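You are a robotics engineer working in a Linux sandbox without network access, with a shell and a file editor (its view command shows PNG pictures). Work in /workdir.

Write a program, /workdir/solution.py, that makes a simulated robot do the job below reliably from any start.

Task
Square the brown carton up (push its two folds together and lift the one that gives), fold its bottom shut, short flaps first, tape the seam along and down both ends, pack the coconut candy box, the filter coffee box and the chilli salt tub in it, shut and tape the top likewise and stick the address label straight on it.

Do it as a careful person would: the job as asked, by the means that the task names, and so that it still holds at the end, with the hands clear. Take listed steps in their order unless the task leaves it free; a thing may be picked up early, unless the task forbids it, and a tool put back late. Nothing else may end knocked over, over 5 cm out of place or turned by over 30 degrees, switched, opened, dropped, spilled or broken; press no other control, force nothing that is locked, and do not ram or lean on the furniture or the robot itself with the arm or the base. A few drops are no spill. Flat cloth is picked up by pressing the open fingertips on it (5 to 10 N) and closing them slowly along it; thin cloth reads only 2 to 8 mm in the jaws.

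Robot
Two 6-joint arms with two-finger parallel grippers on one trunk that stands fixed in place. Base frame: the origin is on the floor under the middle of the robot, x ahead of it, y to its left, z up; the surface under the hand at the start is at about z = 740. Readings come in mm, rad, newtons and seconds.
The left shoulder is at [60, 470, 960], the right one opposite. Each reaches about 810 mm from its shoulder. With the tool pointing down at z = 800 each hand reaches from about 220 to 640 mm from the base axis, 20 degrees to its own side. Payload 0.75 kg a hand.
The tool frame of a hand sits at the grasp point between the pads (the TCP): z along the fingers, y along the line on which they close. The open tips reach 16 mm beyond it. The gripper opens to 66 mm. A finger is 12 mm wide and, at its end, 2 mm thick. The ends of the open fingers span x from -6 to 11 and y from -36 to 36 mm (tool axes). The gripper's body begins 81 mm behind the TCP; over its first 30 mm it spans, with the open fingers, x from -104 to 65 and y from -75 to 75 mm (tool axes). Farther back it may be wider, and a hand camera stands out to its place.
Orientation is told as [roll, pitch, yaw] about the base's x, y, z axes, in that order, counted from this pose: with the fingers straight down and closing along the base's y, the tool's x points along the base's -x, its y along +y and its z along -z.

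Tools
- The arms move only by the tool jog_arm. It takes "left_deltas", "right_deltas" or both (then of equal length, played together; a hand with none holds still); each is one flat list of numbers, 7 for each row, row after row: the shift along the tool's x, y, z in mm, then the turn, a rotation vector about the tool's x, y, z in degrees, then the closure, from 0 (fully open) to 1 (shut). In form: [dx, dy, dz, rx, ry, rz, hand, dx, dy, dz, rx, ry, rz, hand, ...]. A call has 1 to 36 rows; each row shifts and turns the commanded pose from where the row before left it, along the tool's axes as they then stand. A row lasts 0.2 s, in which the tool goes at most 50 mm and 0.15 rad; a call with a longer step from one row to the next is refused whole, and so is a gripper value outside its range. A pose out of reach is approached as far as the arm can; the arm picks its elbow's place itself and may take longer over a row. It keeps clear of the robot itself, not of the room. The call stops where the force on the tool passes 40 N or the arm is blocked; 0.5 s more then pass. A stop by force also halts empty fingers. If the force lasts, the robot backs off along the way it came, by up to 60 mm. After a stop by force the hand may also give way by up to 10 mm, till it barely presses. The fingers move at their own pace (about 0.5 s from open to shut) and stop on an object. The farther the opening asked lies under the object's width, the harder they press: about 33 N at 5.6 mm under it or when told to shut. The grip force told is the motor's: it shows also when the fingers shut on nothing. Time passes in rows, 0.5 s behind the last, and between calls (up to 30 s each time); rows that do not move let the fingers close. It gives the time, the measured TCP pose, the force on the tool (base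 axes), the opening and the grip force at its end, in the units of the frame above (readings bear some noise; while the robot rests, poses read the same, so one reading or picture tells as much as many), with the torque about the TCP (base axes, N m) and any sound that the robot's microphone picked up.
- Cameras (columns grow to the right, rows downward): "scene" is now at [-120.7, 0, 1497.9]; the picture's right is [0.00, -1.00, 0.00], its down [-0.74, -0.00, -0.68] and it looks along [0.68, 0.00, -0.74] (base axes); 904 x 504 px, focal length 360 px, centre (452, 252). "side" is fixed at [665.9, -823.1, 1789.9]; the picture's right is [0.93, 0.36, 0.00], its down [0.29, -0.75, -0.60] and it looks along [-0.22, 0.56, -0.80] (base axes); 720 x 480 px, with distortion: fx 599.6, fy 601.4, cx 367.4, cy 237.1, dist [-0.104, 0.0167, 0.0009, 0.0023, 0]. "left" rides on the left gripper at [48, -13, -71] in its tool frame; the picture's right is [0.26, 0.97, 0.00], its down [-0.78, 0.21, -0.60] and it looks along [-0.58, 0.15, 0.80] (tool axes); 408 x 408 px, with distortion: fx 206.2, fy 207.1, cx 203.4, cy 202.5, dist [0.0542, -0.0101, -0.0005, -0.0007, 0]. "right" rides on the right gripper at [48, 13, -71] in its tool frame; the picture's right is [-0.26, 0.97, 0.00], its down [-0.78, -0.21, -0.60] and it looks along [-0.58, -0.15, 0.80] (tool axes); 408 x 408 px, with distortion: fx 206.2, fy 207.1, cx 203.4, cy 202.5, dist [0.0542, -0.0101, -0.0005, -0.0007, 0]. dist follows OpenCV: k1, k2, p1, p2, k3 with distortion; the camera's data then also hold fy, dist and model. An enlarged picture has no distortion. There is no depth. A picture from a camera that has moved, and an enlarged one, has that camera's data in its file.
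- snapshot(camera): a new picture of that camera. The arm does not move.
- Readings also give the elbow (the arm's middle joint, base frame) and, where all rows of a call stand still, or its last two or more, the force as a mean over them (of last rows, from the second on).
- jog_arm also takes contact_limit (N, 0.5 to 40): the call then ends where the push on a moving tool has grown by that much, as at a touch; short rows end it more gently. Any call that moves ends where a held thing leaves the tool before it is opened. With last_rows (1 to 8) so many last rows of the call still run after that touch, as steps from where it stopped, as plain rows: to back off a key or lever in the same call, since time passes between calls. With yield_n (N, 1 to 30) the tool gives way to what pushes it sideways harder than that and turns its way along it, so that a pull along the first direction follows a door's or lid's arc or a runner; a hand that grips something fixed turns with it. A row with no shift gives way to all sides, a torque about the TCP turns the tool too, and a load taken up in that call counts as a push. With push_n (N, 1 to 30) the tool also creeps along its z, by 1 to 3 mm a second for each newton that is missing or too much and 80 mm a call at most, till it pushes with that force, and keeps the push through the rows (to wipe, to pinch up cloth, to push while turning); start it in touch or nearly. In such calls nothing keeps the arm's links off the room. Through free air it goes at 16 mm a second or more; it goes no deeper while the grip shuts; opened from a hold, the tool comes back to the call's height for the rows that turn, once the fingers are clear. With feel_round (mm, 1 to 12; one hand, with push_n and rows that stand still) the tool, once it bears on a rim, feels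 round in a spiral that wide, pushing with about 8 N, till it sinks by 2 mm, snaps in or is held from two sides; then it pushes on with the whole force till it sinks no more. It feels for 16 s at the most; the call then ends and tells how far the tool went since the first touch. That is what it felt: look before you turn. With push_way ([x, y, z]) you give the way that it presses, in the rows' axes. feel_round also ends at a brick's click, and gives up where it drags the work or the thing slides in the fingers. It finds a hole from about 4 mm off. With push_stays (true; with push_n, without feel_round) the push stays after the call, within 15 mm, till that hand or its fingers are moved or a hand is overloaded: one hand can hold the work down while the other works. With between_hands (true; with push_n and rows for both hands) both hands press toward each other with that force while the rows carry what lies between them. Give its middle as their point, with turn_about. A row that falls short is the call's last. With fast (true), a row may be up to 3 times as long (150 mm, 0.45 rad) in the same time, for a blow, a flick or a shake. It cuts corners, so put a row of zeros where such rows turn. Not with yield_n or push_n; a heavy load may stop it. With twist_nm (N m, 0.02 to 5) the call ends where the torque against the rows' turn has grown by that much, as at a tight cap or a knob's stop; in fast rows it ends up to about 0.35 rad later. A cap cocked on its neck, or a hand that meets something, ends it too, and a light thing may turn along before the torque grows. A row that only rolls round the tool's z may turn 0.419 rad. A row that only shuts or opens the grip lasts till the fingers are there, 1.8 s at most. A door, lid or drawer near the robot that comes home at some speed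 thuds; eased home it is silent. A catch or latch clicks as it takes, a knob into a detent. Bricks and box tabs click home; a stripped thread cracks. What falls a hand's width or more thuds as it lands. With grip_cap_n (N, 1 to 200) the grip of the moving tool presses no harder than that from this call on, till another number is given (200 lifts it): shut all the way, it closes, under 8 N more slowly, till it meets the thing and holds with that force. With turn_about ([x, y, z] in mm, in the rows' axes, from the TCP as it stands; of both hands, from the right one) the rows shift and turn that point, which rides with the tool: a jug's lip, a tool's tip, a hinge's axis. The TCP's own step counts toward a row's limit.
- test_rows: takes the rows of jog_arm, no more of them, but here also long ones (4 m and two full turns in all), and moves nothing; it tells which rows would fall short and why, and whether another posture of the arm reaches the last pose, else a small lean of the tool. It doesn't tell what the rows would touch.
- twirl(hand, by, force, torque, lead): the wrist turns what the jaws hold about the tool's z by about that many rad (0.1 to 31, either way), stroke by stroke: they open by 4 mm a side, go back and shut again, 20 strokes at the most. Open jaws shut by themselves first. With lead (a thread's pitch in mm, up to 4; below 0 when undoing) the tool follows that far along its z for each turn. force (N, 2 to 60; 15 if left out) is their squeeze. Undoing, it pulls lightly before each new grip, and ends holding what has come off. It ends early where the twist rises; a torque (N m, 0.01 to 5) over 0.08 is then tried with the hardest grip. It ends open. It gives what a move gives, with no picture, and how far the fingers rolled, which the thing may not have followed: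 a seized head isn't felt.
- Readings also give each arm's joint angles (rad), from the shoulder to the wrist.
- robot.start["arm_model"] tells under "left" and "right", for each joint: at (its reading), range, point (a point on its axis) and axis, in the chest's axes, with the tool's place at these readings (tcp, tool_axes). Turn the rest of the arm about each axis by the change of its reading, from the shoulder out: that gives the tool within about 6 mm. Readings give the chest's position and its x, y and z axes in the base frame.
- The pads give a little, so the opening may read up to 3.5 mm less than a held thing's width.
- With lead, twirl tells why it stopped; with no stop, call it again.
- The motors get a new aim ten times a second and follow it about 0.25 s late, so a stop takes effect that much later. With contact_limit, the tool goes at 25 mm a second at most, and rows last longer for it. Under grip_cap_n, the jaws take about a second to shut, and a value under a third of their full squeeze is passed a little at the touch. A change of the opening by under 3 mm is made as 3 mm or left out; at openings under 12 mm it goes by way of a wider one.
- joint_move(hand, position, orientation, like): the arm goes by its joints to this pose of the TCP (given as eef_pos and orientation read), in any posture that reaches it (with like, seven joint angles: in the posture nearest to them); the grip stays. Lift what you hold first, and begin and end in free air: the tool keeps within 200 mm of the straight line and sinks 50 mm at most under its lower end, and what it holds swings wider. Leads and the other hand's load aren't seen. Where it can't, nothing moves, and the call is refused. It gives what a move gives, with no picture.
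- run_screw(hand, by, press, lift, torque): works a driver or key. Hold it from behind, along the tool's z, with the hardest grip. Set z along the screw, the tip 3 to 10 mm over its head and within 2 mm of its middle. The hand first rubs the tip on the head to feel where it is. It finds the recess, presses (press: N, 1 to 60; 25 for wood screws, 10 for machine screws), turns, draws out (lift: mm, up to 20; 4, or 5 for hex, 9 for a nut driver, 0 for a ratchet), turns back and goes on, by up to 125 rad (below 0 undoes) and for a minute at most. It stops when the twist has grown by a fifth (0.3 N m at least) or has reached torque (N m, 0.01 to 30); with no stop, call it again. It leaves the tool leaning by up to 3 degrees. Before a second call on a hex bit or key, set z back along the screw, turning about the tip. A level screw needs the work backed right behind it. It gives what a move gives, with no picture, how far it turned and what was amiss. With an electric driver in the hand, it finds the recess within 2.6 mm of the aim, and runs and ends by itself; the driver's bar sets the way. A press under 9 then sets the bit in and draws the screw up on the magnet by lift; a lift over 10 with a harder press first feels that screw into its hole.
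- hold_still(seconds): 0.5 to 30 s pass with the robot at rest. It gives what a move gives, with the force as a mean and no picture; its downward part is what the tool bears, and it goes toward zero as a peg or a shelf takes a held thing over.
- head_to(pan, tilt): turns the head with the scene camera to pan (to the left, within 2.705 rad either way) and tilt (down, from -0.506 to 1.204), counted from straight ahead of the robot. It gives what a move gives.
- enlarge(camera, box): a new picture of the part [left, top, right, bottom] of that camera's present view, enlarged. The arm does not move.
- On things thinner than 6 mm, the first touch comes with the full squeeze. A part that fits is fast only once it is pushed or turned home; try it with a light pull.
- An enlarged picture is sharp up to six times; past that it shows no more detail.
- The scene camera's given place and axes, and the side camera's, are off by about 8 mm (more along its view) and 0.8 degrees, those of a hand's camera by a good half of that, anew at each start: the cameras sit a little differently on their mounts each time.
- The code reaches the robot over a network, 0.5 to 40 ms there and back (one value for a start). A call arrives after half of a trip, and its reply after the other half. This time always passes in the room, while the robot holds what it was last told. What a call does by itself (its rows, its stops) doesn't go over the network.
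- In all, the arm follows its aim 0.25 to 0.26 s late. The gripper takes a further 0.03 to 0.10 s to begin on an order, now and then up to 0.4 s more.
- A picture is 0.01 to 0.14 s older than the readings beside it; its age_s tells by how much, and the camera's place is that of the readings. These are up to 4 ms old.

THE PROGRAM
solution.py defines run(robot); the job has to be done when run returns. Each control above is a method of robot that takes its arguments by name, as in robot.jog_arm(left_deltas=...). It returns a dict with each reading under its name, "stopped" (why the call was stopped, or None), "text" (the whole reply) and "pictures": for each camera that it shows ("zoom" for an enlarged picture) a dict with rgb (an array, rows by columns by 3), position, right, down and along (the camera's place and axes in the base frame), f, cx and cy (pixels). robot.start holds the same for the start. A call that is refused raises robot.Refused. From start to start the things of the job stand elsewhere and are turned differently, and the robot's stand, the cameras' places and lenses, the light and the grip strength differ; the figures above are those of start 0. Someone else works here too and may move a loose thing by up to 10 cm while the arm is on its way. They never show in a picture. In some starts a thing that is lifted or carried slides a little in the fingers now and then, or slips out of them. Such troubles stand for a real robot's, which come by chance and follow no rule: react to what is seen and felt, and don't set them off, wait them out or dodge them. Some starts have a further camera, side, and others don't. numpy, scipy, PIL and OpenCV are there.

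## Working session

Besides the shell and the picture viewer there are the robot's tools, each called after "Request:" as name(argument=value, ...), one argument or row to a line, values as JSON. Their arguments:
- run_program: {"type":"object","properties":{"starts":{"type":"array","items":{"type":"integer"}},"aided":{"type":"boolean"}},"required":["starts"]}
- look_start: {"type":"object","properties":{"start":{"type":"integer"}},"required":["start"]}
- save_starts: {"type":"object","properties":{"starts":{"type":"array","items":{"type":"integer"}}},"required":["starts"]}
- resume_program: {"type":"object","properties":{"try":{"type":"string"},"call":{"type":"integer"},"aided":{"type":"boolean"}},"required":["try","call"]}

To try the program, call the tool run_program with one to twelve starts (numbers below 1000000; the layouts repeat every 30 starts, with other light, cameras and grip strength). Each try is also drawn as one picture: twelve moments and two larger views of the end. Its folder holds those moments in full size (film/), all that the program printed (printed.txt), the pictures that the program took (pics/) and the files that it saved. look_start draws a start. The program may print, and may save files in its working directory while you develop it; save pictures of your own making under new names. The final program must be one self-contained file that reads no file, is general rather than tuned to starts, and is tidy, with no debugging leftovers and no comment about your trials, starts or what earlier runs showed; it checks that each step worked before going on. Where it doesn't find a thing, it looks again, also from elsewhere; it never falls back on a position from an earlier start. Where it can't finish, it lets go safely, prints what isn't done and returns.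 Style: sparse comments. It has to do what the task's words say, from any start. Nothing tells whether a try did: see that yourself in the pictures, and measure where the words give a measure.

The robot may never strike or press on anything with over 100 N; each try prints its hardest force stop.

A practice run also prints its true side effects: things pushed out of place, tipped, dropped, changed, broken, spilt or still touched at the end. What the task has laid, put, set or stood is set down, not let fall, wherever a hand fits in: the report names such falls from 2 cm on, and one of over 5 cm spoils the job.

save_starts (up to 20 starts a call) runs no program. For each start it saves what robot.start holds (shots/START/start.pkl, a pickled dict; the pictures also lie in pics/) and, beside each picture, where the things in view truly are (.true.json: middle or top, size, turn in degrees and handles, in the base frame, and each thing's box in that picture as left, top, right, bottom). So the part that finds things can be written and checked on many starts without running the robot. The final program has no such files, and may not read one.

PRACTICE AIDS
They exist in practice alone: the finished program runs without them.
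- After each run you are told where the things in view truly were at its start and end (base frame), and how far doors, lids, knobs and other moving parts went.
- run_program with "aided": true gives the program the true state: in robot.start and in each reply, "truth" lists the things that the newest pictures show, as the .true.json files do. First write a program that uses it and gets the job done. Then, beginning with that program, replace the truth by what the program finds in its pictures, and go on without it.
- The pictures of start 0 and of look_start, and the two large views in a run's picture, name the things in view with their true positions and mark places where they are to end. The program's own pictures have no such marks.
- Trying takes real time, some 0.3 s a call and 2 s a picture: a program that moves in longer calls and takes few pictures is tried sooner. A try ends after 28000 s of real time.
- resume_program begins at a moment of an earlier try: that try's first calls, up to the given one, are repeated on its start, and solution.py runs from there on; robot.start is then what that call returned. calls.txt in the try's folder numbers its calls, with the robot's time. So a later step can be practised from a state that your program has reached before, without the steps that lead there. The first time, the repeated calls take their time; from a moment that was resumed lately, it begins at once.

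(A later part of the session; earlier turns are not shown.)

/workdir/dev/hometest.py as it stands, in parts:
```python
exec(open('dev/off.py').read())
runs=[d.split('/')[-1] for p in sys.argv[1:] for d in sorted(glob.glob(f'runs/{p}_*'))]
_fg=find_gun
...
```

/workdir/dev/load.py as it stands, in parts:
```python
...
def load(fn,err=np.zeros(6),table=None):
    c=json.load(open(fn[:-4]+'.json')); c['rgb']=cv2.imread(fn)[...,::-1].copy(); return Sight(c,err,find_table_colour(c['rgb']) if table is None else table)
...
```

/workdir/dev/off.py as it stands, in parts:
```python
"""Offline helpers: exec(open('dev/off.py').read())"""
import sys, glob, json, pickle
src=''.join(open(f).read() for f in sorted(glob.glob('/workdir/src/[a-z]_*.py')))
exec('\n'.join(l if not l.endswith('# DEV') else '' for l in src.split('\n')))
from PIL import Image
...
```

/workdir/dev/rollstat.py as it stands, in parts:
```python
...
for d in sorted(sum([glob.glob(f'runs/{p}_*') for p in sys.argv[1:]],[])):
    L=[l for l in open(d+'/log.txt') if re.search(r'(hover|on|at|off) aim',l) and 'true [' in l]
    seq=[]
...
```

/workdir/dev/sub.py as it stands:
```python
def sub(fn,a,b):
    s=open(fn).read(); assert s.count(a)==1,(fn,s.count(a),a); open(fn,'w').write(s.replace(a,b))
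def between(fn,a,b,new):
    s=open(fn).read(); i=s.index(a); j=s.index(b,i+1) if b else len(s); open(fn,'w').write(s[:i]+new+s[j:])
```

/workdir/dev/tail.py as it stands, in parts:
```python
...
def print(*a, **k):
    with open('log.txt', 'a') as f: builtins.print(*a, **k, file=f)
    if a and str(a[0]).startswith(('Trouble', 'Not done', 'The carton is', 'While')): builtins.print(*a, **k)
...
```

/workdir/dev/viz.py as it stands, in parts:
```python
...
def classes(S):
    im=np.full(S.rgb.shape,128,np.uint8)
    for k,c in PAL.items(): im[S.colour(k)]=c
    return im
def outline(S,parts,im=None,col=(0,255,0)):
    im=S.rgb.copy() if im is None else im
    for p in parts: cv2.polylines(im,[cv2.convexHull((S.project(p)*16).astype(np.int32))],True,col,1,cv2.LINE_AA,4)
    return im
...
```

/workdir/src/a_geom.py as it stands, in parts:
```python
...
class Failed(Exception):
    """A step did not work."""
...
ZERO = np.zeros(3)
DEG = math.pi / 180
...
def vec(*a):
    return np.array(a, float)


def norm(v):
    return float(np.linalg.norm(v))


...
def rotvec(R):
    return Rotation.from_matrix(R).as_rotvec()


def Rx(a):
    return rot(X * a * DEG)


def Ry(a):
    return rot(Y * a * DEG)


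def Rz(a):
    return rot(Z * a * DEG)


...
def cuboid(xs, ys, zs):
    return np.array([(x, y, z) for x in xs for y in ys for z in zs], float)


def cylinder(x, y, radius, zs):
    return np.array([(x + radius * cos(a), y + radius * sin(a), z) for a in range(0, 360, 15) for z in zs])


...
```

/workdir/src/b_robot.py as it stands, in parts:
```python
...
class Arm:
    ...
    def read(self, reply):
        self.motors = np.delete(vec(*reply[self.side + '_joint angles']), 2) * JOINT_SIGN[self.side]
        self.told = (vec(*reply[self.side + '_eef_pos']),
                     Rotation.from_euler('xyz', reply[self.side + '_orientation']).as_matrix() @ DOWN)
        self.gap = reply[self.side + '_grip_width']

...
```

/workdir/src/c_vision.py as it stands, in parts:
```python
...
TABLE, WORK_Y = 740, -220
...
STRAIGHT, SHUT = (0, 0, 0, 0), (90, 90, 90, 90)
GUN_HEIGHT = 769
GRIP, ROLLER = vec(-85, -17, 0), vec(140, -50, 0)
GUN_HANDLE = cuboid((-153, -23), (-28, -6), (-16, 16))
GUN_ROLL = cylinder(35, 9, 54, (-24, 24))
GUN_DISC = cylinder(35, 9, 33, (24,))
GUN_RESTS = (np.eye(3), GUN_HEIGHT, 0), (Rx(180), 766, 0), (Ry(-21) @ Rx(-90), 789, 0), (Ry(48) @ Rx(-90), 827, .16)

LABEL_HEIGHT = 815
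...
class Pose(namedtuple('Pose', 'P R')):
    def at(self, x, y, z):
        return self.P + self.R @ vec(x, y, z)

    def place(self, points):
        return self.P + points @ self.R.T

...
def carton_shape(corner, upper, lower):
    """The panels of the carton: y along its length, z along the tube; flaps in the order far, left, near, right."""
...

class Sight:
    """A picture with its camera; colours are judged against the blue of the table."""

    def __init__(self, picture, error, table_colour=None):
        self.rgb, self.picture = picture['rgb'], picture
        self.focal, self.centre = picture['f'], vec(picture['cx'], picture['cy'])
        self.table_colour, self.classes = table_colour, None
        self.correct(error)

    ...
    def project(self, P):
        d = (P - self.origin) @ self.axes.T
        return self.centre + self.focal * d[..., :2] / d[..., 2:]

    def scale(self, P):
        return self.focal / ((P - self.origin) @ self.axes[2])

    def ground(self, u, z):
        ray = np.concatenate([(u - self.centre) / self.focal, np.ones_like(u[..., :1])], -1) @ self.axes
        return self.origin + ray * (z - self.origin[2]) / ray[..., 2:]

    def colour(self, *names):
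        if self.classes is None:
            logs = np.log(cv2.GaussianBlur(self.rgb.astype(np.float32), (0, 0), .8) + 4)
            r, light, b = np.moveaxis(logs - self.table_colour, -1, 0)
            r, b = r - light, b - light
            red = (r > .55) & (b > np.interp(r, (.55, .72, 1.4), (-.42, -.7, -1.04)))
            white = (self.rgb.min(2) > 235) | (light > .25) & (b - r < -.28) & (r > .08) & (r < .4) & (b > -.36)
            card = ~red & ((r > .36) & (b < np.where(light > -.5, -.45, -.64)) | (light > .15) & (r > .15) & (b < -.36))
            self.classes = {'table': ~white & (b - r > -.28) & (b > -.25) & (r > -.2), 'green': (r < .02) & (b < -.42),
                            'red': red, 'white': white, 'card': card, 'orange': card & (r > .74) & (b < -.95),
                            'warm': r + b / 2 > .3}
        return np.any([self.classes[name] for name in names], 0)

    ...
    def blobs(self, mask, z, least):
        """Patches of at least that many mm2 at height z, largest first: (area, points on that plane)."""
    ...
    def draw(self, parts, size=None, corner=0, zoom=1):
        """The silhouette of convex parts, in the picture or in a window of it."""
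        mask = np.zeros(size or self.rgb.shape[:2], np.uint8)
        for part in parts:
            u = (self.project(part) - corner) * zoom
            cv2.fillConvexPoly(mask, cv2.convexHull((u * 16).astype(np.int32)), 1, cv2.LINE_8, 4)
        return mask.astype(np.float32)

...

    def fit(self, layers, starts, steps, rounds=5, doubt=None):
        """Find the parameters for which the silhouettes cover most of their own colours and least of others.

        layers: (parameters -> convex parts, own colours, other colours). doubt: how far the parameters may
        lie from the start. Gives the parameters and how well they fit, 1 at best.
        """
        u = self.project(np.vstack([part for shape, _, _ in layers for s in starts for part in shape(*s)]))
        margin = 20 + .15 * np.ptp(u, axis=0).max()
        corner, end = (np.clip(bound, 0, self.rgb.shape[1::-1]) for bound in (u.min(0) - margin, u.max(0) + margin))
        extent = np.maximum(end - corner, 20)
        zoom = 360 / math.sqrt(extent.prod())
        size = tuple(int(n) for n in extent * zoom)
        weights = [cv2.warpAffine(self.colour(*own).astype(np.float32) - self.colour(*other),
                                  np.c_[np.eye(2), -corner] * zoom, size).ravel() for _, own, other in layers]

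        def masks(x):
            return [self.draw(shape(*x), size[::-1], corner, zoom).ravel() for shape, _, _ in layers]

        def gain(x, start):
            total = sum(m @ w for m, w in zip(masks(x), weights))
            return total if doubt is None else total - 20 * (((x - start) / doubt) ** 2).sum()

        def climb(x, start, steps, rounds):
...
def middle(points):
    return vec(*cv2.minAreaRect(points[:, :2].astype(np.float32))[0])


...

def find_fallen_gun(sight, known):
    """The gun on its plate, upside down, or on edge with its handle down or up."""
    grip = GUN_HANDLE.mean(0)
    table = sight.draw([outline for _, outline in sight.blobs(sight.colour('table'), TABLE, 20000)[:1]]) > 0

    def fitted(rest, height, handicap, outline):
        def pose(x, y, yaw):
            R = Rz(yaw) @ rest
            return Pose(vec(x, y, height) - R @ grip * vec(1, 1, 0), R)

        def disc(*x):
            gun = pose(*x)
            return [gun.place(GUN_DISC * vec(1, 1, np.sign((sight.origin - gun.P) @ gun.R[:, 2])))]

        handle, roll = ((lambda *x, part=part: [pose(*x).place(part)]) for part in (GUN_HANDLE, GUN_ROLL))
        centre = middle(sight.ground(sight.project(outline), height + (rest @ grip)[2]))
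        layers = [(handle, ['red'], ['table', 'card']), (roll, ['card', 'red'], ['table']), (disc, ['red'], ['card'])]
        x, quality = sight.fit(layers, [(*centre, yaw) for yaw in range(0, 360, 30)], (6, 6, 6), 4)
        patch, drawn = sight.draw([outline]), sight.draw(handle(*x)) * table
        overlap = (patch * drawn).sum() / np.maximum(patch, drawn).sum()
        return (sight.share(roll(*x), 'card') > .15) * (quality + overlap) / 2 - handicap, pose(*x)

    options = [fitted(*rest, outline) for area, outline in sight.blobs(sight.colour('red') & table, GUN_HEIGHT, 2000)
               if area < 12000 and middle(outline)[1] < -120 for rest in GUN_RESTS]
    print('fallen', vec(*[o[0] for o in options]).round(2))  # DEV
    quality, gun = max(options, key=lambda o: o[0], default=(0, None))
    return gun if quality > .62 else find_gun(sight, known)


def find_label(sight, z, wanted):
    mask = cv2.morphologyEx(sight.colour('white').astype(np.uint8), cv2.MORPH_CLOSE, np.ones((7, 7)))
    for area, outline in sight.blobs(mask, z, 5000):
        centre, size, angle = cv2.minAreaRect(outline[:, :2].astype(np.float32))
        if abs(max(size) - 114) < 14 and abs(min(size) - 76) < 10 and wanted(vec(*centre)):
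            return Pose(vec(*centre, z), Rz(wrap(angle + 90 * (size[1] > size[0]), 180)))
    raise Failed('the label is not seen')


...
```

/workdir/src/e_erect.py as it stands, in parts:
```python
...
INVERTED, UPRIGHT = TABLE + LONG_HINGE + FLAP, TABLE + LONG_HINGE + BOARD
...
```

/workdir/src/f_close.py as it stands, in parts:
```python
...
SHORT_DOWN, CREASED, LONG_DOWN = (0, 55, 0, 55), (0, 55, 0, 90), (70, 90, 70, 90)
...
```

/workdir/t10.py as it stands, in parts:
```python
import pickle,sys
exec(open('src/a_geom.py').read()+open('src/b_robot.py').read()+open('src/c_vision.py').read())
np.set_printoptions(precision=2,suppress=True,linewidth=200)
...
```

```bash
cd /workdir && cat > /tmp/p.py <<'EOF'
exec(open('dev/off.py').read())
ims=[]
for f,z in (('094_start17/fallen241',-29),('094_start13/fallen395',-29),('094_start8/fallen339',24),('094_start13/fallen469',-29)):
    pic,err,tc,P,R=pickle.load(open('runs/'+f+'.pkl','rb')); s=Sight(pic,err,tc); T=Pose(P,R)
    ys,xs=np.mgrid[-110:110:.5,-170:180:.5]
    u=s.project(T.place(np.dstack([xs,ys,np.full_like(xs,z)]).reshape(-1,3))).reshape(*xs.shape,2).astype(np.float32)
    im=cv2.remap(s.rgb,u[...,0],u[...,1],cv2.INTER_LINEAR)
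    for x in range(-150,181,50): cv2.line(im,((x+170)*2,0),((x+170)*2,440),(0,255,0),1); cv2.putText(im,str(x),((x+170)*2+2,12),0,.4,(255,255,0))
    for y in range(-100,101,50): cv2.line(im,(0,(y+110)*2),(700,(y+110)*2),(0,255,0),1); cv2.putText(im,str(y),(2,(y+110)*2-2),0,.4,(255,255,0))
    ims.append(im)
Image.fromarray(np.vstack([np.hstack(ims[:2]),np.hstack(ims[2:])])).save('v/a.png')
EOF
python3 /tmp/p.py
```

```text
(no output)
```

View /workdir/v/a.png

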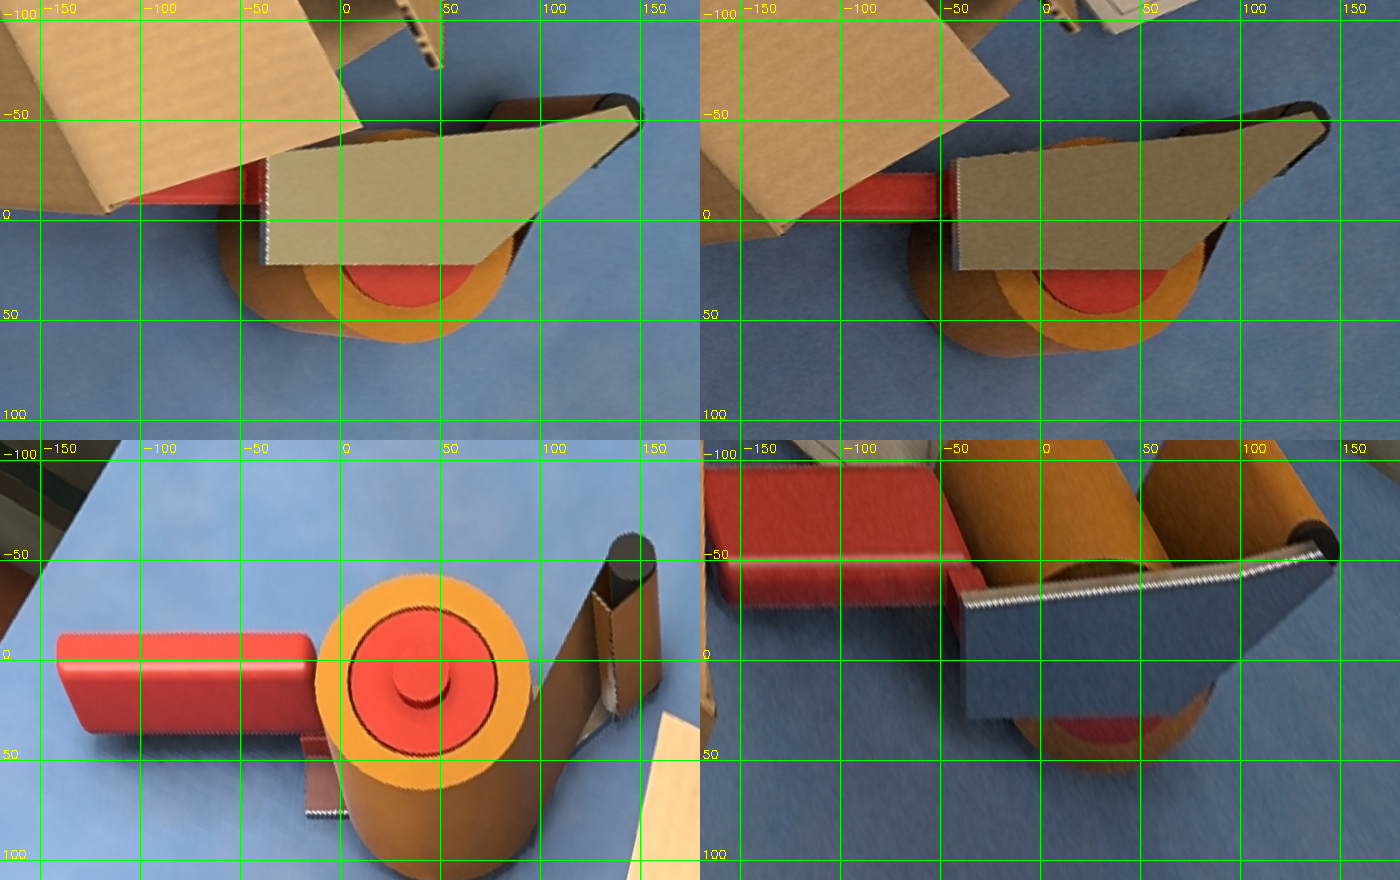

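```bash
cd /workdir && cp -r src keep/src_094 && python3 - <<'EOF'
exec(open('dev/sub.py').read())
f='src/c_vision.py'
sub(f,"""GUN_RESTS = (np.eye(3), GUN_HEIGHT, 0), (Rx(180), 766, 0), (Ry(-21) @ Rx(-90), 789, 0), (Ry(48) @ Rx(-90), 827, .16)
""","""GUN_NOSE = np.vstack([cylinder(140, -50, 11, (-24, 24)), cuboid((70,), (-30, 20), (-24,))])
GUN_PLATE = np.array([(x, y, -29) for x, y in ((-42, -34), (-42, 26), (70, 26), (150, -47), (142, -58))], float)
GUN_RESTS = (np.eye(3), GUN_HEIGHT), (Rx(180), 766), (Ry(-21) @ Rx(-90), 789), (Ry(48) @ Rx(-90), 827)
""")
between(f,"def find_fallen_gun","def find_label",'''def find_fallen_gun(sight, carton):
    """The gun on its plate, upside down, or on edge with its handle down or up; the shiny plate may take any colour."""
    shown = cv2.dilate(sight.draw(carton), np.ones((9, 9))) == 0
    table = sight.draw([outline for _, outline in sight.blobs(sight.colour('table'), TABLE, 20000)[:1]]) > 0
    sight.classes = {name: mask & shown & (table | (name != 'red')) for name, mask in sight.classes.items()}

    def fitted(rest, height, outline):
        def pose(x, y, yaw):
            return Pose(vec(x, y, height), Rz(yaw) @ rest)

        def layer(near, far, own, others):
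            def shape(*x):
                gun = pose(*x)
                return [gun.place(part) for part in (near if (sight.origin - gun.P) @ gun.R[:, 2] > 0 else far)]
            return shape, own, others

        layers = [layer([GUN_ROLL, GUN_NOSE], [GUN_ROLL, GUN_NOSE], ['card'], ['table', 'red']),
                  layer([GUN_HANDLE, GUN_DISC], [GUN_HANDLE, GUN_DISC * vec(1, 1, -1)], ['red'], ['table', 'card']),
                  layer([], [GUN_PLATE], [], [])]
        starts = [(*middle(sight.ground(sight.project(outline), height + (rest @ spot)[2])) - (Rz(yaw) @ rest @ spot)[:2], yaw)
                  for yaw in range(0, 360, 30) for spot in (GRIP, vec(35, 9, 0))]
        x, quality = sight.fit(layers, starts, (10, 10, 8), 5, covering=True)
        shares = [(mask * (sight.colour(*own).astype(np.float32) - sight.colour(*others))).sum() / sight.scale(outline[0]) ** 2
                  for mask, (_, own, others) in zip(covered([sight.draw(shape(*x)) for shape, _, _ in layers]), layers[:2])]
        return shares[0] + 2 * shares[1], quality, shares, pose(*x)

    options = [fitted(*rest, outline) for area, outline in sight.blobs(sight.colour('red'), GUN_HEIGHT, 500)
               if area < 12000 and middle(outline)[1] < -120 for rest in GUN_RESTS]
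    support, quality, shares, gun = max(options, key=lambda o: o[0], default=(0, 0, 0, None))
    print('fallen', vec(*[o[0] for o in options]).round(-2) / 1000, round(quality, 2), np.round(shares))  # DEV
    if quality < .7:
        raise Failed('the tape gun is not seen')
    return gun


''')
sub(f,"return np.any([self.classes[name] for name in names], 0)","return np.any([self.classes[name] for name in names] + [self.rgb[..., 0] < 0], 0)")
sub(f,"def fit(self, layers, starts, steps, rounds=5, doubt=None):","def fit(self, layers, starts, steps, rounds=5, doubt=None, covering=False):")
sub(f,"            return [self.draw(shape(*x), size[::-1], corner, zoom).ravel() for shape, _, _ in layers]","            drawn = [self.draw(shape(*x), size[::-1], corner, zoom).ravel() for shape, _, _ in layers]\n            return covered(drawn) if covering else drawn")
sub(f,"class Sight:","""def covered(masks):
    \"\"\"Each mask less those that follow it.\"\"\"
    return [mask * (sum(masks[i + 1:]) == 0) for i, mask in enumerate(masks)]


class Sight:""")
EOF
cat > dev/falltest.py <<'EOF'
exec(open('dev/off.py').read().replace("l if not l.endswith('# DEV') else ''","l if not l.endswith('# DEV') or 'fallen' in l else ''"))
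import re,time
for d in sorted(sum([glob.glob(f'runs/{p}_*') for p in sys.argv[1:]],[])):
    seen=set()
    for f in sorted(glob.glob(d+'/fallen*.pkl'),key=lambda f:int(f.split('fallen')[1][:-4])):
        pic,err,tc,P,R=pickle.load(open(f,'rb')); k=tuple((P/8).round())
        if k in seen: continue
        seen.add(k); s=Sight(pic,err,tc); T=Pose(P,R); carton=[]
        log=open(d+'/log.txt').read().split('TRUE '+f.split('fallen')[1][:-4]+' ')[0]
        b=re.findall(r'^box \[(\S+) (\S+) (\S+?)[ \]]',log,re.M)
        if b:
            sh=lambda x,y,yaw: [p for up in (LONG_DOWN,SHUT) for p in Pose(vec(x,y,INVERTED),Rz(yaw)).place(carton_shape(90,up,STRAIGHT))]
            x=s.fit([(sh,['card'],['table'])],[vec(*map(float,b[-1]))],(4,4,2),doubt=vec(4,4,1))[0]; carton=sh(*x)
        t=time.time()
        try: g=find_fallen_gun(s,carton); r=((g.at(*GRIP)-T.at(*GRIP)).round(),(g.at(35,9,0)-T.at(35,9,0)).round(),round(norm(rotvec(g.R@R.T))/DEG))
        except Failed: r=None
        bad=r is None or norm(r[0])>16 or r[2]>12
        print('  BAD' if bad else '     ',f[5:],P[2],R[2].round(1),*(r or ['none']),f'{time.time()-t:.0f}s',flush=True)
EOF
python3 dev/falltest.py 094 2>&1 | paste - - | cut -c1-230
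```

```text
fallen [10.5  7.5 22.3  9.6 12.8  3.5 26.4 11.5] 0.8 [8463. 8986.]	      094_start10/fallen236.pkl 789.0 [ 0.4 -0.9 -0. ] [-7.  4.  1.] [-7.  3. -1.] 1 4s
fallen [9.5 9.7 9.5 7.5] 0.56 [ 272. 4695.]	  BAD 094_start10/fallen288.pkl 799.0 [-0.3 -0.2 -0.9] none 2s
fallen [2.3 6.2 5.2 1.  3.6 6.5 1.9 0.3] 0.81 [3039. 1753.]	      094_start13/fallen395.pkl 767.0 [ 0.1  0.  -1. ] [-0. -3.  4.] [ 1. -3. -3.] 4 4s
fallen [ 8.8  3.9 16.8  4.6] 0.93 [7667. 4583.]	      094_start13/fallen469.pkl 789.0 [ 0.4 -0.9  0. ] [-4.  0. -1.] [-3.  0.  0.] 0 2s
fallen [ 1.7  3.1  2.4 -0.2  3.2  3.7  4.1  0.1] 0.74 [3943.   96.]	  BAD 094_start17/fallen241.pkl 767.0 [ 0.1  0.  -1. ] [-73. 108.  13.] [-73. 110.  24.] 92 4s
fallen [22.4  6.3  4.   5.2 22.8  4.1  4.1  5.4] 0.83 [9525. 6662.]	      094_start2/fallen272.pkl 769.0 [ 0. -0.  1.] [-9.  6. -0.] [-9.  6.  0.] 0 4s
fallen [3.3 3.5 1.  0.7 4.  1.7 1.4 2. ] 0.35 [   0. 2020.]	  BAD 094_start2/fallen322.pkl 767.0 [ 0.1 -0.  -1. ] none 3s
fallen [1.4 1.8 2.4 1.4] 0.64 [2440.    0.]	  BAD 094_start20/fallen241.pkl 767.0 [ 0.1 -0.  -1. ] none 2s
fallen [ 1.2  6.9 22.4  4.5  0.   5.5 21.1  4.2] 0.84 [8237. 7083.]	      094_start27/fallen228.pkl 789.0 [ 0.4 -0.9 -0. ] [-5.  2. -1.] [-6.  2.  0.] 0 3s
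fallen [4.6 3.4 4.9 1.7 2.3 2.3 5.9 2.1] 0.55 [2238. 1815.]	  BAD 094_start27/fallen290.pkl 767.0 [ 0.1 -0.  -1. ] none 4s
fallen [2.8 1.9 3.9 2.1 5.3 1.5 3.3 2.9] 0.5 [1212. 2021.]	  BAD 094_start27/fallen309.pkl 767.0 [ 0.1 -0.  -1. ] none 4s
fallen [2.9 2.1 3.6 1.8 4.5 2.3 2.4 1.9] 0.42 [ 763. 1881.]	  BAD 094_start27/fallen328.pkl 767.0 [ 0.1 -0.  -1. ] none 4s
fallen [ 8.   8.8 25.8  3.4  7.9  9.3 25.1  2.5] 0.87 [9386. 8223.]	      094_start8/fallen229.pkl 789.0 [ 0.4 -0.9  0. ] [ 3.  4. -0.] [3. 4. 0.] 0 3s
fallen [10.7  8.7 21.8  9.  11.5  9.6 23.5  0.4  1.1 10.9 27.2  0.8] 0.74 [9015. 9077.]	  BAD 094_start8/fallen288.pkl 785.0 [ 0.4 -0.9  0. ] [-5. 14. 12.] [2. 5. 1.] 7 5s
fallen [21.9  9.   8.1  5.4 23.3  9.6  8.3  5.9  3.   9.2  2.1  5.7] 0.76 [6581. 8375.]	      094_start8/fallen339.pkl 769.0 [ 0. -0.  1.] [ 0.  6. -0.] [1. 6. 0.] 0 5s
fallen [4.4 2.1 6.8 3.5] 0.79 [6761.    0.]	  BAD 094_start8/fallen399.pkl 761.0 [ 0.9  0.3 -0.3] [-174.   -4.   96.] [-73.  17.  -2.] 93 2s
```

```bash
cd /workdir && cat > dev/fv.py <<'EOF'
exec(open('dev/off.py').read())
import re
ims=[]
for f in sys.argv[1:]:
    f='runs/'+f+'.pkl'; d=f.rsplit('/',1)[0]
    pic,err,tc,P,R=pickle.load(open(f,'rb')); s=Sight(pic,err,tc); T=Pose(P,R); carton=[]
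    log=open(d+'/log.txt').read().split('TRUE '+f.split('fallen')[1][:-4]+' ')[0]
    b=re.findall(r'^box \[(\S+) (\S+) (\S+?)[ \]]',log,re.M)
    if b:
        sh=lambda x,y,yaw: [p for up in (LONG_DOWN,SHUT) for p in Pose(vec(x,y,INVERTED),Rz(yaw)).place(carton_shape(90,up,STRAIGHT))]
        x=s.fit([(sh,['card'],['table'])],[vec(*map(float,b[-1]))],(4,4,2),doubt=vec(4,4,1))[0]; carton=sh(*x)
    try: g=find_fallen_gun(s,carton)
    except Failed: g=T
    a=s.rgb.copy(); b=np.zeros_like(a)
    for n,c in (('table',(0,0,160)),('card',(200,150,60)),('red',(255,0,0)),('green',(0,255,0)),('white',(255,255,255))): b[s.colour(n)]=c
    for sh,c in zip(([g.place(GUN_HANDLE)],[g.place(GUN_ROLL),g.place(GUN_NOSE)],[g.place(GUN_PLATE)]),((0,255,0),(255,0,255),(0,255,255))):
        cs=cv2.findContours(s.draw(sh).astype(np.uint8),cv2.RETR_LIST,cv2.CHAIN_APPROX_NONE)[0]
        cv2.drawContours(b,cs,-1,c,1)
    u=s.project(P).astype(int); h=int(190*s.scale(P))
    crop=lambda im: cv2.resize(cv2.getRectSubPix(im,(2*h,2*h),(float(u[0]),float(u[1]))),(300,300),interpolation=cv2.INTER_AREA)
    ims.append(np.vstack([crop(a),crop(b)]))
rows=[np.hstack((ims[i:i+4]+[ims[0]*0]*3)[:4]) for i in range(0,len(ims),4)]
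Image.fromarray(np.vstack(rows)).save('v/a.png')
EOF
python3 dev/fv.py 094_start17/fallen241 094_start2/fallen322 094_start20/fallen241 094_start27/fallen290
```

```text
(no output)
```

View /workdir/v/a.png

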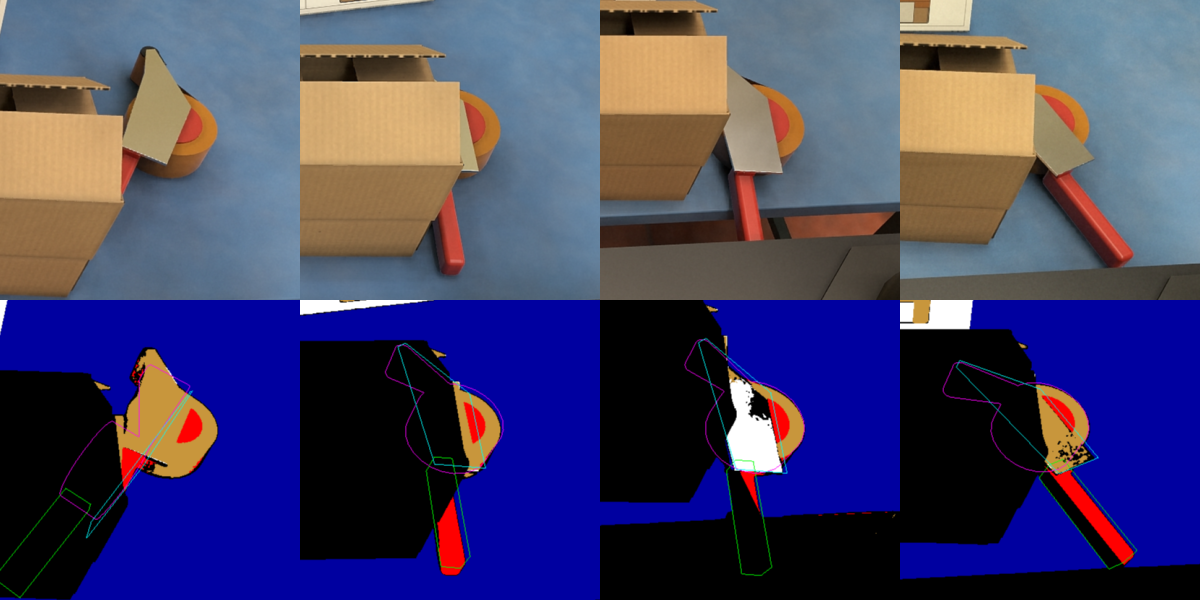

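```bash
cd /workdir && python3 - <<'EOF'
exec(open('dev/sub.py').read())
f='src/c_vision.py'
sub(f,"""    table = sight.draw([outline for _, outline in sight.blobs(sight.colour('table'), TABLE, 20000)[:1]]) > 0
""","""    table = sight.draw([np.vstack([outline for _, outline in sight.blobs(sight.colour('table'), TABLE, 8000)] or [ZERO])]) > 0
""")
sub(f,"layer([], [GUN_PLATE], [], [])]","layer([], [GUN_PLATE], ['card', 'white'], [])]")
sub(f,"layers[:2])]\n        return shares[0] + 2 * shares[1],","layers)]\n        return shares[0] + 2 * shares[1] + shares[2],")
EOF
python3 dev/falltest.py 094 091 093 2>&1 | paste - - | sed 's/fallen \[[^]]*\]//; s/_start/_/' | cut -c1-170
```

```text
 0.91 [ 4583.  2405. 11558.]	  BAD 091_60/fallen72.pkl 798.0 [ 0.3 -0.9  0. ] [ 24. -17. -20.] [-59. 206. -35.] 156 2s
 0.9 [4796. 3035. 9603.]	  BAD 091_60/fallen80.pkl 769.0 [ 0. -0.  1.] [ 7. 16. -3.] [ 67. 247.  -3.] 180 3s
 0.69 [3440. 8178.    0.]	  BAD 091_60/fallen96.pkl 769.0 [ 0. -0.  1.] none 3s
 0.82 [ 9378. -2045. 11025.]	  BAD 091_60/fallen129.pkl 827.0 [-0.9  0.4 -0. ] [ 136.  182. -134.] [  8. 263. -32.] 164 4s
 0.85 [ 9194. -1772. 12146.]	  BAD 091_60/fallen137.pkl 767.0 [ 0.1  0.  -1. ] [-78. 182.   5.] [-104.  292.   -3.] 55 4s
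 0.94 [8402. 5461.    0.]	      091_65/fallen77.pkl 789.0 [ 0.4 -0.9  0. ] [ 1.  3. -0.] [2. 5. 0.] 1 2s
 0.89 [9055. 6896.    0.]	      091_65/fallen85.pkl 769.0 [ 0. -0.  1.] [ 1.  2. -0.] [1. 2. 0.] 0 3s
 0.87 [ 9702. -1306.  8932.]	  BAD 091_65/fallen111.pkl 992.0 [-0.9  0.4 -0. ] [ -43.  468. -289.] [ -45.  277. -170.] 134 2s
 0.97 [3892. 4500. 9214.]	      091_72/fallen72.pkl 779.0 [ 0.1  0.  -1. ] [11.  0. -7.] [ 12.   0. -15.] 4 3s
 0.89 [9296. 8223.    0.]	  BAD 091_72/fallen94.pkl 777.0 [-0.1 -0.   1. ] [ 13.   0. -13.] [11.  0. -6.] 3 4s
 0.81 [6267. 9352.    0.]	      091_72/fallen124.pkl 769.0 [ 0. -0.  1.] [9. 8. 0.] [ 8.  9. -0.] 1 4s
 0.68 [ 5522. -1542. 10753.]	  BAD 091_72/fallen168.pkl 785.0 [ 0.5 -0.8  0.2] none 4s
 0.91 [10361.  2503.     0.]	  BAD 091_72/fallen177.pkl 789.0 [ 0.5 -0.8  0.4] [ 6. 10. 11.] [ -4. -11.  -5.] 32 4s
 0.86 [9681. 2211.   59.]	  BAD 091_72/fallen199.pkl 789.0 [0.1 0.8 0.6] [ 3. 10.  7.] [-17.  -8.  -6.] 141 3s
 0.85 [9770. 2225.   76.]	  BAD 091_72/fallen214.pkl 788.0 [ 0.4 -0.7  0.7] [ 4. 10.  5.] [-18.  -7.  -1.] 46 4s
 0.89 [ 8614. -4824. 12742.]	  BAD 093_25/fallen62.pkl 789.0 [ 0.4 -0.9  0. ] [103. 328.  -9.] [-115.  296.  -27.] 150 2s
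 0.85 [7071. 7504.    0.]	      093_25/fallen70.pkl 769.0 [ 0. -0.  1.] [-4.  2. -0.] [-4.  2.  0.] 0 4s
 0.85 [7173. 7314.    0.]	      093_25/fallen117.pkl 769.0 [-0.  0.  1.] [-3.  1.  0.] [-3.  1. -0.] 0 4s
 0.79 [ 9267. -2505. 12120.]	  BAD 093_25/fallen152.pkl 827.0 [-0.7 -0.7  0. ] [  56.  242. -136.] [-124.  253.  -29.] 125 4s
 0.83 [6565. 8947.    0.]	      093_25/fallen160.pkl 769.0 [ 0. -0.  1.] [-5.  4. -0.] [-5.  4.  0.] 0 4s
 0.79 [7655. 7877.    0.]	      093_26/fallen73.pkl 788.0 [ 0.4 -0.9 -0. ] [1. 1. 3.] [ 2. -2.  0.] 2 4s
 0.83 [5360. 9317.    0.]	      093_26/fallen92.pkl 769.0 [ 0. -0.  1.] [-1.  1.  0.] [-1.  0.  0.] 0 4s
 0.75 [6344. 6289.    0.]	      093_26/fallen127.pkl 827.0 [-0.7 -0.7  0. ] [-2. -2.  0.] [-3.  1. -0.] 3 4s
 0.83 [9077. 9717.    0.]	      093_26/fallen135.pkl 789.0 [ 0.4 -0.9  0. ] [ 2.  0. -0.] [ 3. -2.  0.] 1 4s
 0.83 [6060. 9445.    0.]	      093_26/fallen149.pkl 769.0 [-0.  0.  1.] [-0.  1.  0.] [ 0.  1. -0.] 0 4s
 0.73 [5779. 6117.    0.]	      093_26/fallen184.pkl 827.0 [-0.7 -0.7  0. ] [-1. -1. -0.] [-1.  0.  0.] 1 5s
 0.74 [6985. 9709.    0.]	      093_26/fallen192.pkl 789.0 [ 0.4 -0.9 -0. ] [ 1.  0. -1.] [ 1. -1.  0.] 1 4s
 0.86 [6096. 9272.    0.]	      093_26/fallen206.pkl 769.0 [-0.  0.  1.] [0. 2. 0.] [ 0.  0. -0.] 1 4s
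 0.8 [8463. 8986.    0.]	      094_10/fallen236.pkl 789.0 [ 0.4 -0.9 -0. ] [-7.  4.  1.] [-7.  3. -1.] 1 4s
 0.7 [ 590. 4419.  968.]	  BAD 094_10/fallen288.pkl 799.0 [-0.3 -0.2 -0.9] [ 26. -37. -65.] [ 23.   2. -19.] 32 2s
 0.92 [3063. 1772. 7748.]	      094_13/fallen395.pkl 767.0 [ 0.1  0.  -1. ] [ 1. -2.  4.] [-0. -3. -3.] 4 4s
 0.94 [7522. 4559.  778.]	      094_13/fallen469.pkl 789.0 [ 0.4 -0.9  0. ] [-3.  2. -1.] [-3.  2.  0.] 0 2s
 0.93 [3034. 1255. 8067.]	      094_17/fallen241.pkl 767.0 [ 0.1  0.  -1. ] [ 7. -3.  5.] [ 6. -4. -3.] 4 5s
 0.83 [9525. 6662.    0.]	      094_2/fallen272.pkl 769.0 [ 0. -0.  1.] [-9.  6. -0.] [-9.  6.  0.] 0 4s
 0.96 [1129.  -58. 5889.]	  BAD 094_2/fallen322.pkl 767.0 [ 0.1 -0.  -1. ] [374. 205. 140.] [267. 187.  26.] 139 4s
 0.89 [1327. 2208. 5808.]	      094_20/fallen241.pkl 767.0 [ 0.1 -0.  -1. ] [-1.  4.  7.] [-3. -2. -4.] 7 4s
 0.84 [8237. 7083.    0.]	      094_27/fallen228.pkl 789.0 [ 0.4 -0.9 -0. ] [-5.  2. -1.] [-6.  2.  0.] 0 4s
 0.86 [1218. 5408. 3192.]	      094_27/fallen290.pkl 767.0 [ 0.1 -0.  -1. ] [-2.  2.  4.] [-1. -3. -3.] 6 4s
 0.83 [1057. 4282. 2572.]	      094_27/fallen309.pkl 767.0 [ 0.1 -0.  -1. ] [-3.  3.  4.] [-2. -3. -3.] 6 4s
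 0.79 [ 683. 4962.    0.]	  BAD 094_27/fallen328.pkl 767.0 [ 0.1 -0.  -1. ] [-6.  5.  7.] [-17.  43.  -0.] 179 4s
 0.87 [9386. 8223.    0.]	      094_8/fallen229.pkl 789.0 [ 0.4 -0.9  0. ] [ 3.  4. -0.] [3. 4. 0.] 0 3s
 0.74 [9015. 9077.    0.]	  BAD 094_8/fallen288.pkl 785.0 [ 0.4 -0.9  0. ] [-5. 14. 12.] [2. 5. 1.] 7 6s
 0.76 [6581. 8375.    0.]	      094_8/fallen339.pkl 769.0 [ 0. -0.  1.] [ 0.  6. -0.] [1. 6. 0.] 0 6s
 0.94 [ 171.   -5. 6905.]	  BAD 094_8/fallen399.pkl 761.0 [ 0.9  0.3 -0.3] [-97. 143.  87.] [-43.  -2. -29.] 141 2s
```

```bash
cd /workdir && python3 - <<'EOF'
exec(open('dev/sub.py').read())
f='src/c_vision.py'
sub(f,"return shares[0] + 2 * shares[1] + shares[2],","return shares[0] + 4 * shares[1] + shares[2],")
sub(f,"(10, 10, 8), 5, covering=True)","(10, 10, 8), 5, vec(4, 4, 4), covering=True)")
sub(f,"    if quality < .7:\n        raise Failed('the tape gun is not seen')\n    return gun","    if quality < .7 or shares[1] < 1000:\n        raise Failed('the tape gun is not seen')\n    return gun")
EOF
python3 dev/falltest.py 094 091 093 2>&1 | paste - - | sed 's/fallen \[[^]]*\]//; s/_start/_/' | cut -c1-170 | grep BAD
```

```text
 0.97 [8567. 5557.  823.]	  BAD 091_60/fallen72.pkl 798.0 [ 0.3 -0.9  0. ] [  7. -11. -11.] [  6. -11.  -8.] 2 1s
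 0.66 [3259. 8100.    0.]	  BAD 091_60/fallen80.pkl 769.0 [ 0. -0.  1.] none 2s
 0.68 [3440. 8158.    0.]	  BAD 091_60/fallen96.pkl 769.0 [ 0. -0.  1.] none 2s
 0.78 [3302. 4345.  820.]	  BAD 091_60/fallen129.pkl 827.0 [-0.9  0.4 -0. ] [ -6. -10.   1.] [-5. -4. -3.] 179 2s
 0.79 [ 6444. -1463.  8153.]	  BAD 091_65/fallen111.pkl 992.0 [-0.9  0.4 -0. ] none 1s
 0.92 [3988. 3535. 8858.]	  BAD 091_72/fallen72.pkl 779.0 [ 0.1  0.  -1. ] [18. -6. -7.] [ 14.  -8. -15.] 4 2s
 0.88 [9238. 8204.    0.]	  BAD 091_72/fallen94.pkl 777.0 [-0.1 -0.   1. ] [ 12.  -1. -13.] [12. -1. -6.] 3 2s
 0.77 [8984. 2917.    0.]	  BAD 091_72/fallen168.pkl 785.0 [ 0.5 -0.8  0.2] [-3. 17. 22.] [ 3. -2. -3.] 19 2s
 0.89 [10197.  2568.     0.]	  BAD 091_72/fallen177.pkl 789.0 [ 0.5 -0.8  0.4] [ 7. 11. 11.] [ -2. -10.  -5.] 32 2s
 0.54 [5841. 3049.    0.]	  BAD 091_72/fallen199.pkl 789.0 [0.1 0.8 0.6] none 2s
 0.55 [5937. 3070.    0.]	  BAD 091_72/fallen214.pkl 788.0 [ 0.4 -0.7  0.7] none 3s
 0.83 [ 5259.   376. 11904.]	  BAD 093_25/fallen62.pkl 789.0 [ 0.4 -0.9  0. ] none 1s
 0.64 [ 958. 4218.    0.]	  BAD 094_10/fallen288.pkl 799.0 [-0.3 -0.2 -0.9] none 1s
 0.86 [2976.  939. 7787.]	  BAD 094_17/fallen241.pkl 767.0 [ 0.1  0.  -1. ] none 3s
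 0.43 [  21.  845. 1744.]	  BAD 094_2/fallen322.pkl 767.0 [ 0.1 -0.  -1. ] none 3s
 0.68 [1550. 3615.    0.]	  BAD 094_27/fallen290.pkl 767.0 [ 0.1 -0.  -1. ] none 3s
 0.68 [1119. 3545.    0.]	  BAD 094_27/fallen309.pkl 767.0 [ 0.1 -0.  -1. ] none 2s
 0.71 [ 795. 3848.    0.]	  BAD 094_27/fallen328.pkl 767.0 [ 0.1 -0.  -1. ] [-11.   5.  13.] [-27.  48.  24.] 92 3s
 0.74 [7602. 7783.    0.]	  BAD 094_8/fallen288.pkl 785.0 [ 0.4 -0.9  0. ] [-5. 15. 12.] [1. 7. 1.] 7 4s
 0.73 [1781. -921. 4818.]	  BAD 094_8/fallen399.pkl 761.0 [ 0.9  0.3 -0.3] none 1s
```

```bash
cd /workdir && python3 - <<'EOF'
exec(open('dev/sub.py').read())
f='src/c_vision.py'
sub(f,"return np.any([self.classes[name] for name in names] + [self.rgb[..., 0] < 0], 0)","""return np.any([self.classes[name] for name in names], 0)

    def weight(self, own, others):
        \"\"\"How much each pixel speaks for a part of those own colours; a colour named again counts again.\"\"\"
        return sum(self.colour(name) * np.float32(sign) for names, sign in ((own, 1), (others, -1)) for name in names)""")
sub(f,"""        weights = [cv2.warpAffine(self.colour(*own).astype(np.float32) - self.colour(*other),
                                  np.c_[np.eye(2), -corner] * zoom, size).ravel() for _, own, other in layers]
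""","""        weights = [cv2.warpAffine(self.weight(*colours), np.c_[np.eye(2), -corner] * zoom, size).ravel() for _, *colours in layers]
""")
between(f,"        layers = [layer([GUN_ROLL","def find_label","""        layers = [layer([GUN_ROLL, GUN_NOSE], [GUN_ROLL, GUN_NOSE], ['card'], ['table', 'red']),
                  layer([GUN_HANDLE, GUN_DISC], [GUN_HANDLE, GUN_DISC * vec(1, 1, -1)], ['red'] * 4, ['table', 'card']),
                  layer([], [GUN_PLATE], ['card', 'white'], [])]
        starts = [(*middle(sight.ground(sight.project(outline), height + (rest @ spot)[2])) - (Rz(yaw) @ rest @ spot)[:2], yaw)
                  for yaw in range(0, 360, 30) for spot in (GRIP, vec(35, 9, 0))]
        x, quality = sight.fit(layers, starts, (10, 10, 8), covering=True)
        masks = covered([sight.draw(shape(*x)) for shape, _, _ in layers])
        areas = [(mask * sight.weight(*colours)).sum() / sight.scale(outline[0]) ** 2 for mask, (_, *colours) in zip(masks, layers)]
        return sum(areas), quality, areas, pose(*x)

    options = [fitted(*rest, outline) for area, outline in sight.blobs(sight.colour('red'), GUN_HEIGHT, 500)
               if area < 12000 and middle(outline)[1] < -120 for rest in GUN_RESTS]
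    support, quality, areas, gun = max(options, key=lambda o: o[0], default=(0, 0, 0, None))
    print('fallen', vec(*[o[0] for o in options]).round(-2) / 1000, round(quality, 2), np.round(areas))  # DEV
    if quality < .8 or areas[1] < 4000:
        raise Failed('the tape gun is not seen')
    return gun


""")
EOF
python3 dev/falltest.py 094 091 093 2>&1 | paste - - | sed 's/fallen \[[^]]*\]//; s/_start/_/; s/fallen//; s/.pkl//' | cut -c1-150
```

```text
 0.98 [ 8491. 22423.   881.]	  BAD 091_60/72 798.0 [ 0.3 -0.9  0. ] [  7. -11. -11.] [  6. -10.  -8.] 2 2s
 0.87 [ 3344. 33557.     0.]	      091_60/80 769.0 [ 0. -0.  1.] [-3. -8. -0.] [-3. -8.  0.] 0 4s
 0.88 [ 3440. 33514.     0.]	      091_60/96 769.0 [ 0. -0.  1.] [ -2. -11.  -0.] [ -2. -11.   0.] 0 3s
 0.91 [ 3321. 18070.   752.]	  BAD 091_60/129 827.0 [-0.9  0.4 -0. ] [ -6. -11.   1.] [-6. -5. -3.] 179 4s
 0.95 [ 7630. 20991.  6624.]	      091_60/137 767.0 [ 0.1  0.  -1. ] [ -8. -12.   5.] [ -5. -15.  -3.] 5 4s
 0.97 [ 8443. 22241.     0.]	      091_65/77 789.0 [ 0.4 -0.9  0. ] [ 0.  3. -0.] [1. 4. 0.] 1 2s
 0.95 [ 9023. 28079.     0.]	      091_65/85 769.0 [ 0. -0.  1.] [-0.  3. -0.] [0. 3. 0.] 0 3s
 0.73 [ 7933.  -925. 11141.]	  BAD 091_65/111 992.0 [-0.9  0.4 -0. ] none 2s
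 0.98 [ 3861. 18467.  9227.]	      091_72/72 779.0 [ 0.1  0.  -1. ] [13. -0. -7.] [ 13.  -1. -15.] 4 4s
 0.96 [ 9296. 33885.     0.]	  BAD 091_72/94 777.0 [-0.1 -0.   1. ] [ 13.   0. -13.] [11.  0. -6.] 3 3s
 0.92 [ 6267. 38985.     0.]	      091_72/124 769.0 [ 0. -0.  1.] [9. 8. 0.] [ 8.  9. -0.] 1 4s
 0.77 [4993. 7685. 9166.]	  BAD 091_72/168 785.0 [ 0.5 -0.8  0.2] none 3s
 0.93 [10261. 10507.     0.]	  BAD 091_72/177 789.0 [ 0.5 -0.8  0.4] [ 7.  9. 11.] [ -2. -12.  -5.] 32 3s
 0.77 [ 5832. 16762.     0.]	  BAD 091_72/199 789.0 [0.1 0.8 0.6] none 3s
 0.76 [ 5798. 16724.     0.]	  BAD 091_72/214 788.0 [ 0.4 -0.7  0.7] none 3s
 0.96 [ 8980. 31315.     0.]	      093_25/62 789.0 [ 0.4 -0.9  0. ] [-5.  2. -1.] [-5.  1.  0.] 0 2s
 0.94 [ 7071. 30580.     0.]	      093_25/70 769.0 [ 0. -0.  1.] [-4.  2. -0.] [-4.  2.  0.] 0 4s
 0.94 [ 7173. 29759.     0.]	      093_25/117 769.0 [-0.  0.  1.] [-3.  1.  0.] [-3.  1. -0.] 0 4s
 0.92 [ 4338. 15941.     0.]	      093_25/152 827.0 [-0.7 -0.7  0. ] [-7.  1. -0.] [-6.  3.  0.] 2 4s
 0.93 [ 6556. 37027.     0.]	      093_25/160 769.0 [ 0. -0.  1.] [-6.  5. -0.] [-6.  4.  0.] 1 4s
 0.91 [ 8777. 36850.     0.]	      093_26/73 788.0 [ 0.4 -0.9 -0. ] [2. 0. 3.] [ 2. -3.  0.] 2 4s
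 0.93 [ 5194. 37702.     0.]	      093_26/92 769.0 [ 0. -0.  1.] [-1.  1.  0.] [-1.  2.  0.] 0 4s
 0.88 [ 6287. 26754.     0.]	      093_26/127 827.0 [-0.7 -0.7  0. ] [-2. -2.  0.] [-3.  3. -0.] 4 4s
 0.92 [ 9106. 39505.     0.]	      093_26/135 789.0 [ 0.4 -0.9  0. ] [ 2. -2. -0.] [ 2. -2.  0.] 0 4s
 0.93 [ 6060. 38729.     0.]	      093_26/149 769.0 [-0.  0.  1.] [-0.  1.  0.] [ 0.  1. -0.] 0 3s
 0.87 [ 5764. 25758.     0.]	      093_26/184 827.0 [-0.7 -0.7  0. ] [-2. -1. -0.] [-2.  3.  0.] 4 3s
 0.89 [ 6970. 39463.     0.]	      093_26/192 789.0 [ 0.4 -0.9 -0. ] [ 0. -0. -1.] [ 0. -1.  0.] 1 4s
 0.94 [ 6086. 37590.     0.]	      093_26/206 769.0 [-0.  0.  1.] [-1.  2.  0.] [-0.  1. -0.] 1 3s
 0.91 [ 8489. 36984.     0.]	      094_10/236 789.0 [ 0.4 -0.9 -0. ] [-7.  4.  1.] [-7.  3. -1.] 1 4s
 0.88 [  976. 19519.     0.]	  BAD 094_10/288 799.0 [-0.3 -0.2 -0.9] [ 31. -25. -57.] [-13.  58.   8.] 90 2s
 0.94 [2999. 7322. 7762.]	      094_13/395 767.0 [ 0.1  0.  -1. ] [-0. -3.  4.] [ 1. -3. -3.] 4 3s
 0.96 [ 7596. 18735.   863.]	      094_13/469 789.0 [ 0.4 -0.9  0. ] [-3. -0. -1.] [-2.  0.  0.] 1 2s
 0.95 [2988. 5449. 8098.]	      094_17/241 767.0 [ 0.1  0.  -1. ] [ 6. -2.  5.] [ 5. -4. -3.] 4 3s
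 0.92 [ 9475. 29558.     0.]	      094_2/272 769.0 [ 0. -0.  1.] [-9.  6. -0.] [-9.  6.  0.] 0 3s
 0.53 [ 464. 9209.    0.]	  BAD 094_2/322 767.0 [ 0.1 -0.  -1. ] none 3s
 0.94 [1391. 9394. 5732.]	      094_20/241 767.0 [ 0.1 -0.  -1. ] [-0.  2.  7.] [-2. -3. -4.] 6 3s
 0.93 [ 8259. 30112.     0.]	      094_27/228 789.0 [ 0.4 -0.9 -0. ] [-5.  1. -1.] [-6.  1.  0.] 0 3s
 0.95 [ 1189. 23784.  3179.]	      094_27/290 767.0 [ 0.1 -0.  -1. ] [-4.  2.  4.] [-3. -3. -3.] 6 4s
 0.94 [ 1215. 22528.  3087.]	      094_27/309 767.0 [ 0.1 -0.  -1. ] [-3.  2.  4.] [-2. -2. -3.] 6 4s
 0.94 [ 1160. 23768.  1427.]	      094_27/328 767.0 [ 0.1 -0.  -1. ] [-5.  3.  4.] [-4. -3. -3.] 5 4s
 0.94 [ 9373. 34381.     0.]	      094_8/229 789.0 [ 0.4 -0.9  0. ] [ 3.  5. -0.] [3. 4. 0.] 0 3s
 0.88 [ 9065. 37747.     0.]	  BAD 094_8/288 785.0 [ 0.4 -0.9  0. ] [-3. 13. 12.] [3. 5. 1.] 7 5s
 0.9 [ 6571. 35371.     0.]	      094_8/339 769.0 [ 0. -0.  1.] [-1.  8. -0.] [1. 7. 0.] 1 5s
 0.94 [ 171.   -5. 6905.]	  BAD 094_8/399 761.0 [ 0.9  0.3 -0.3] none 2s
```

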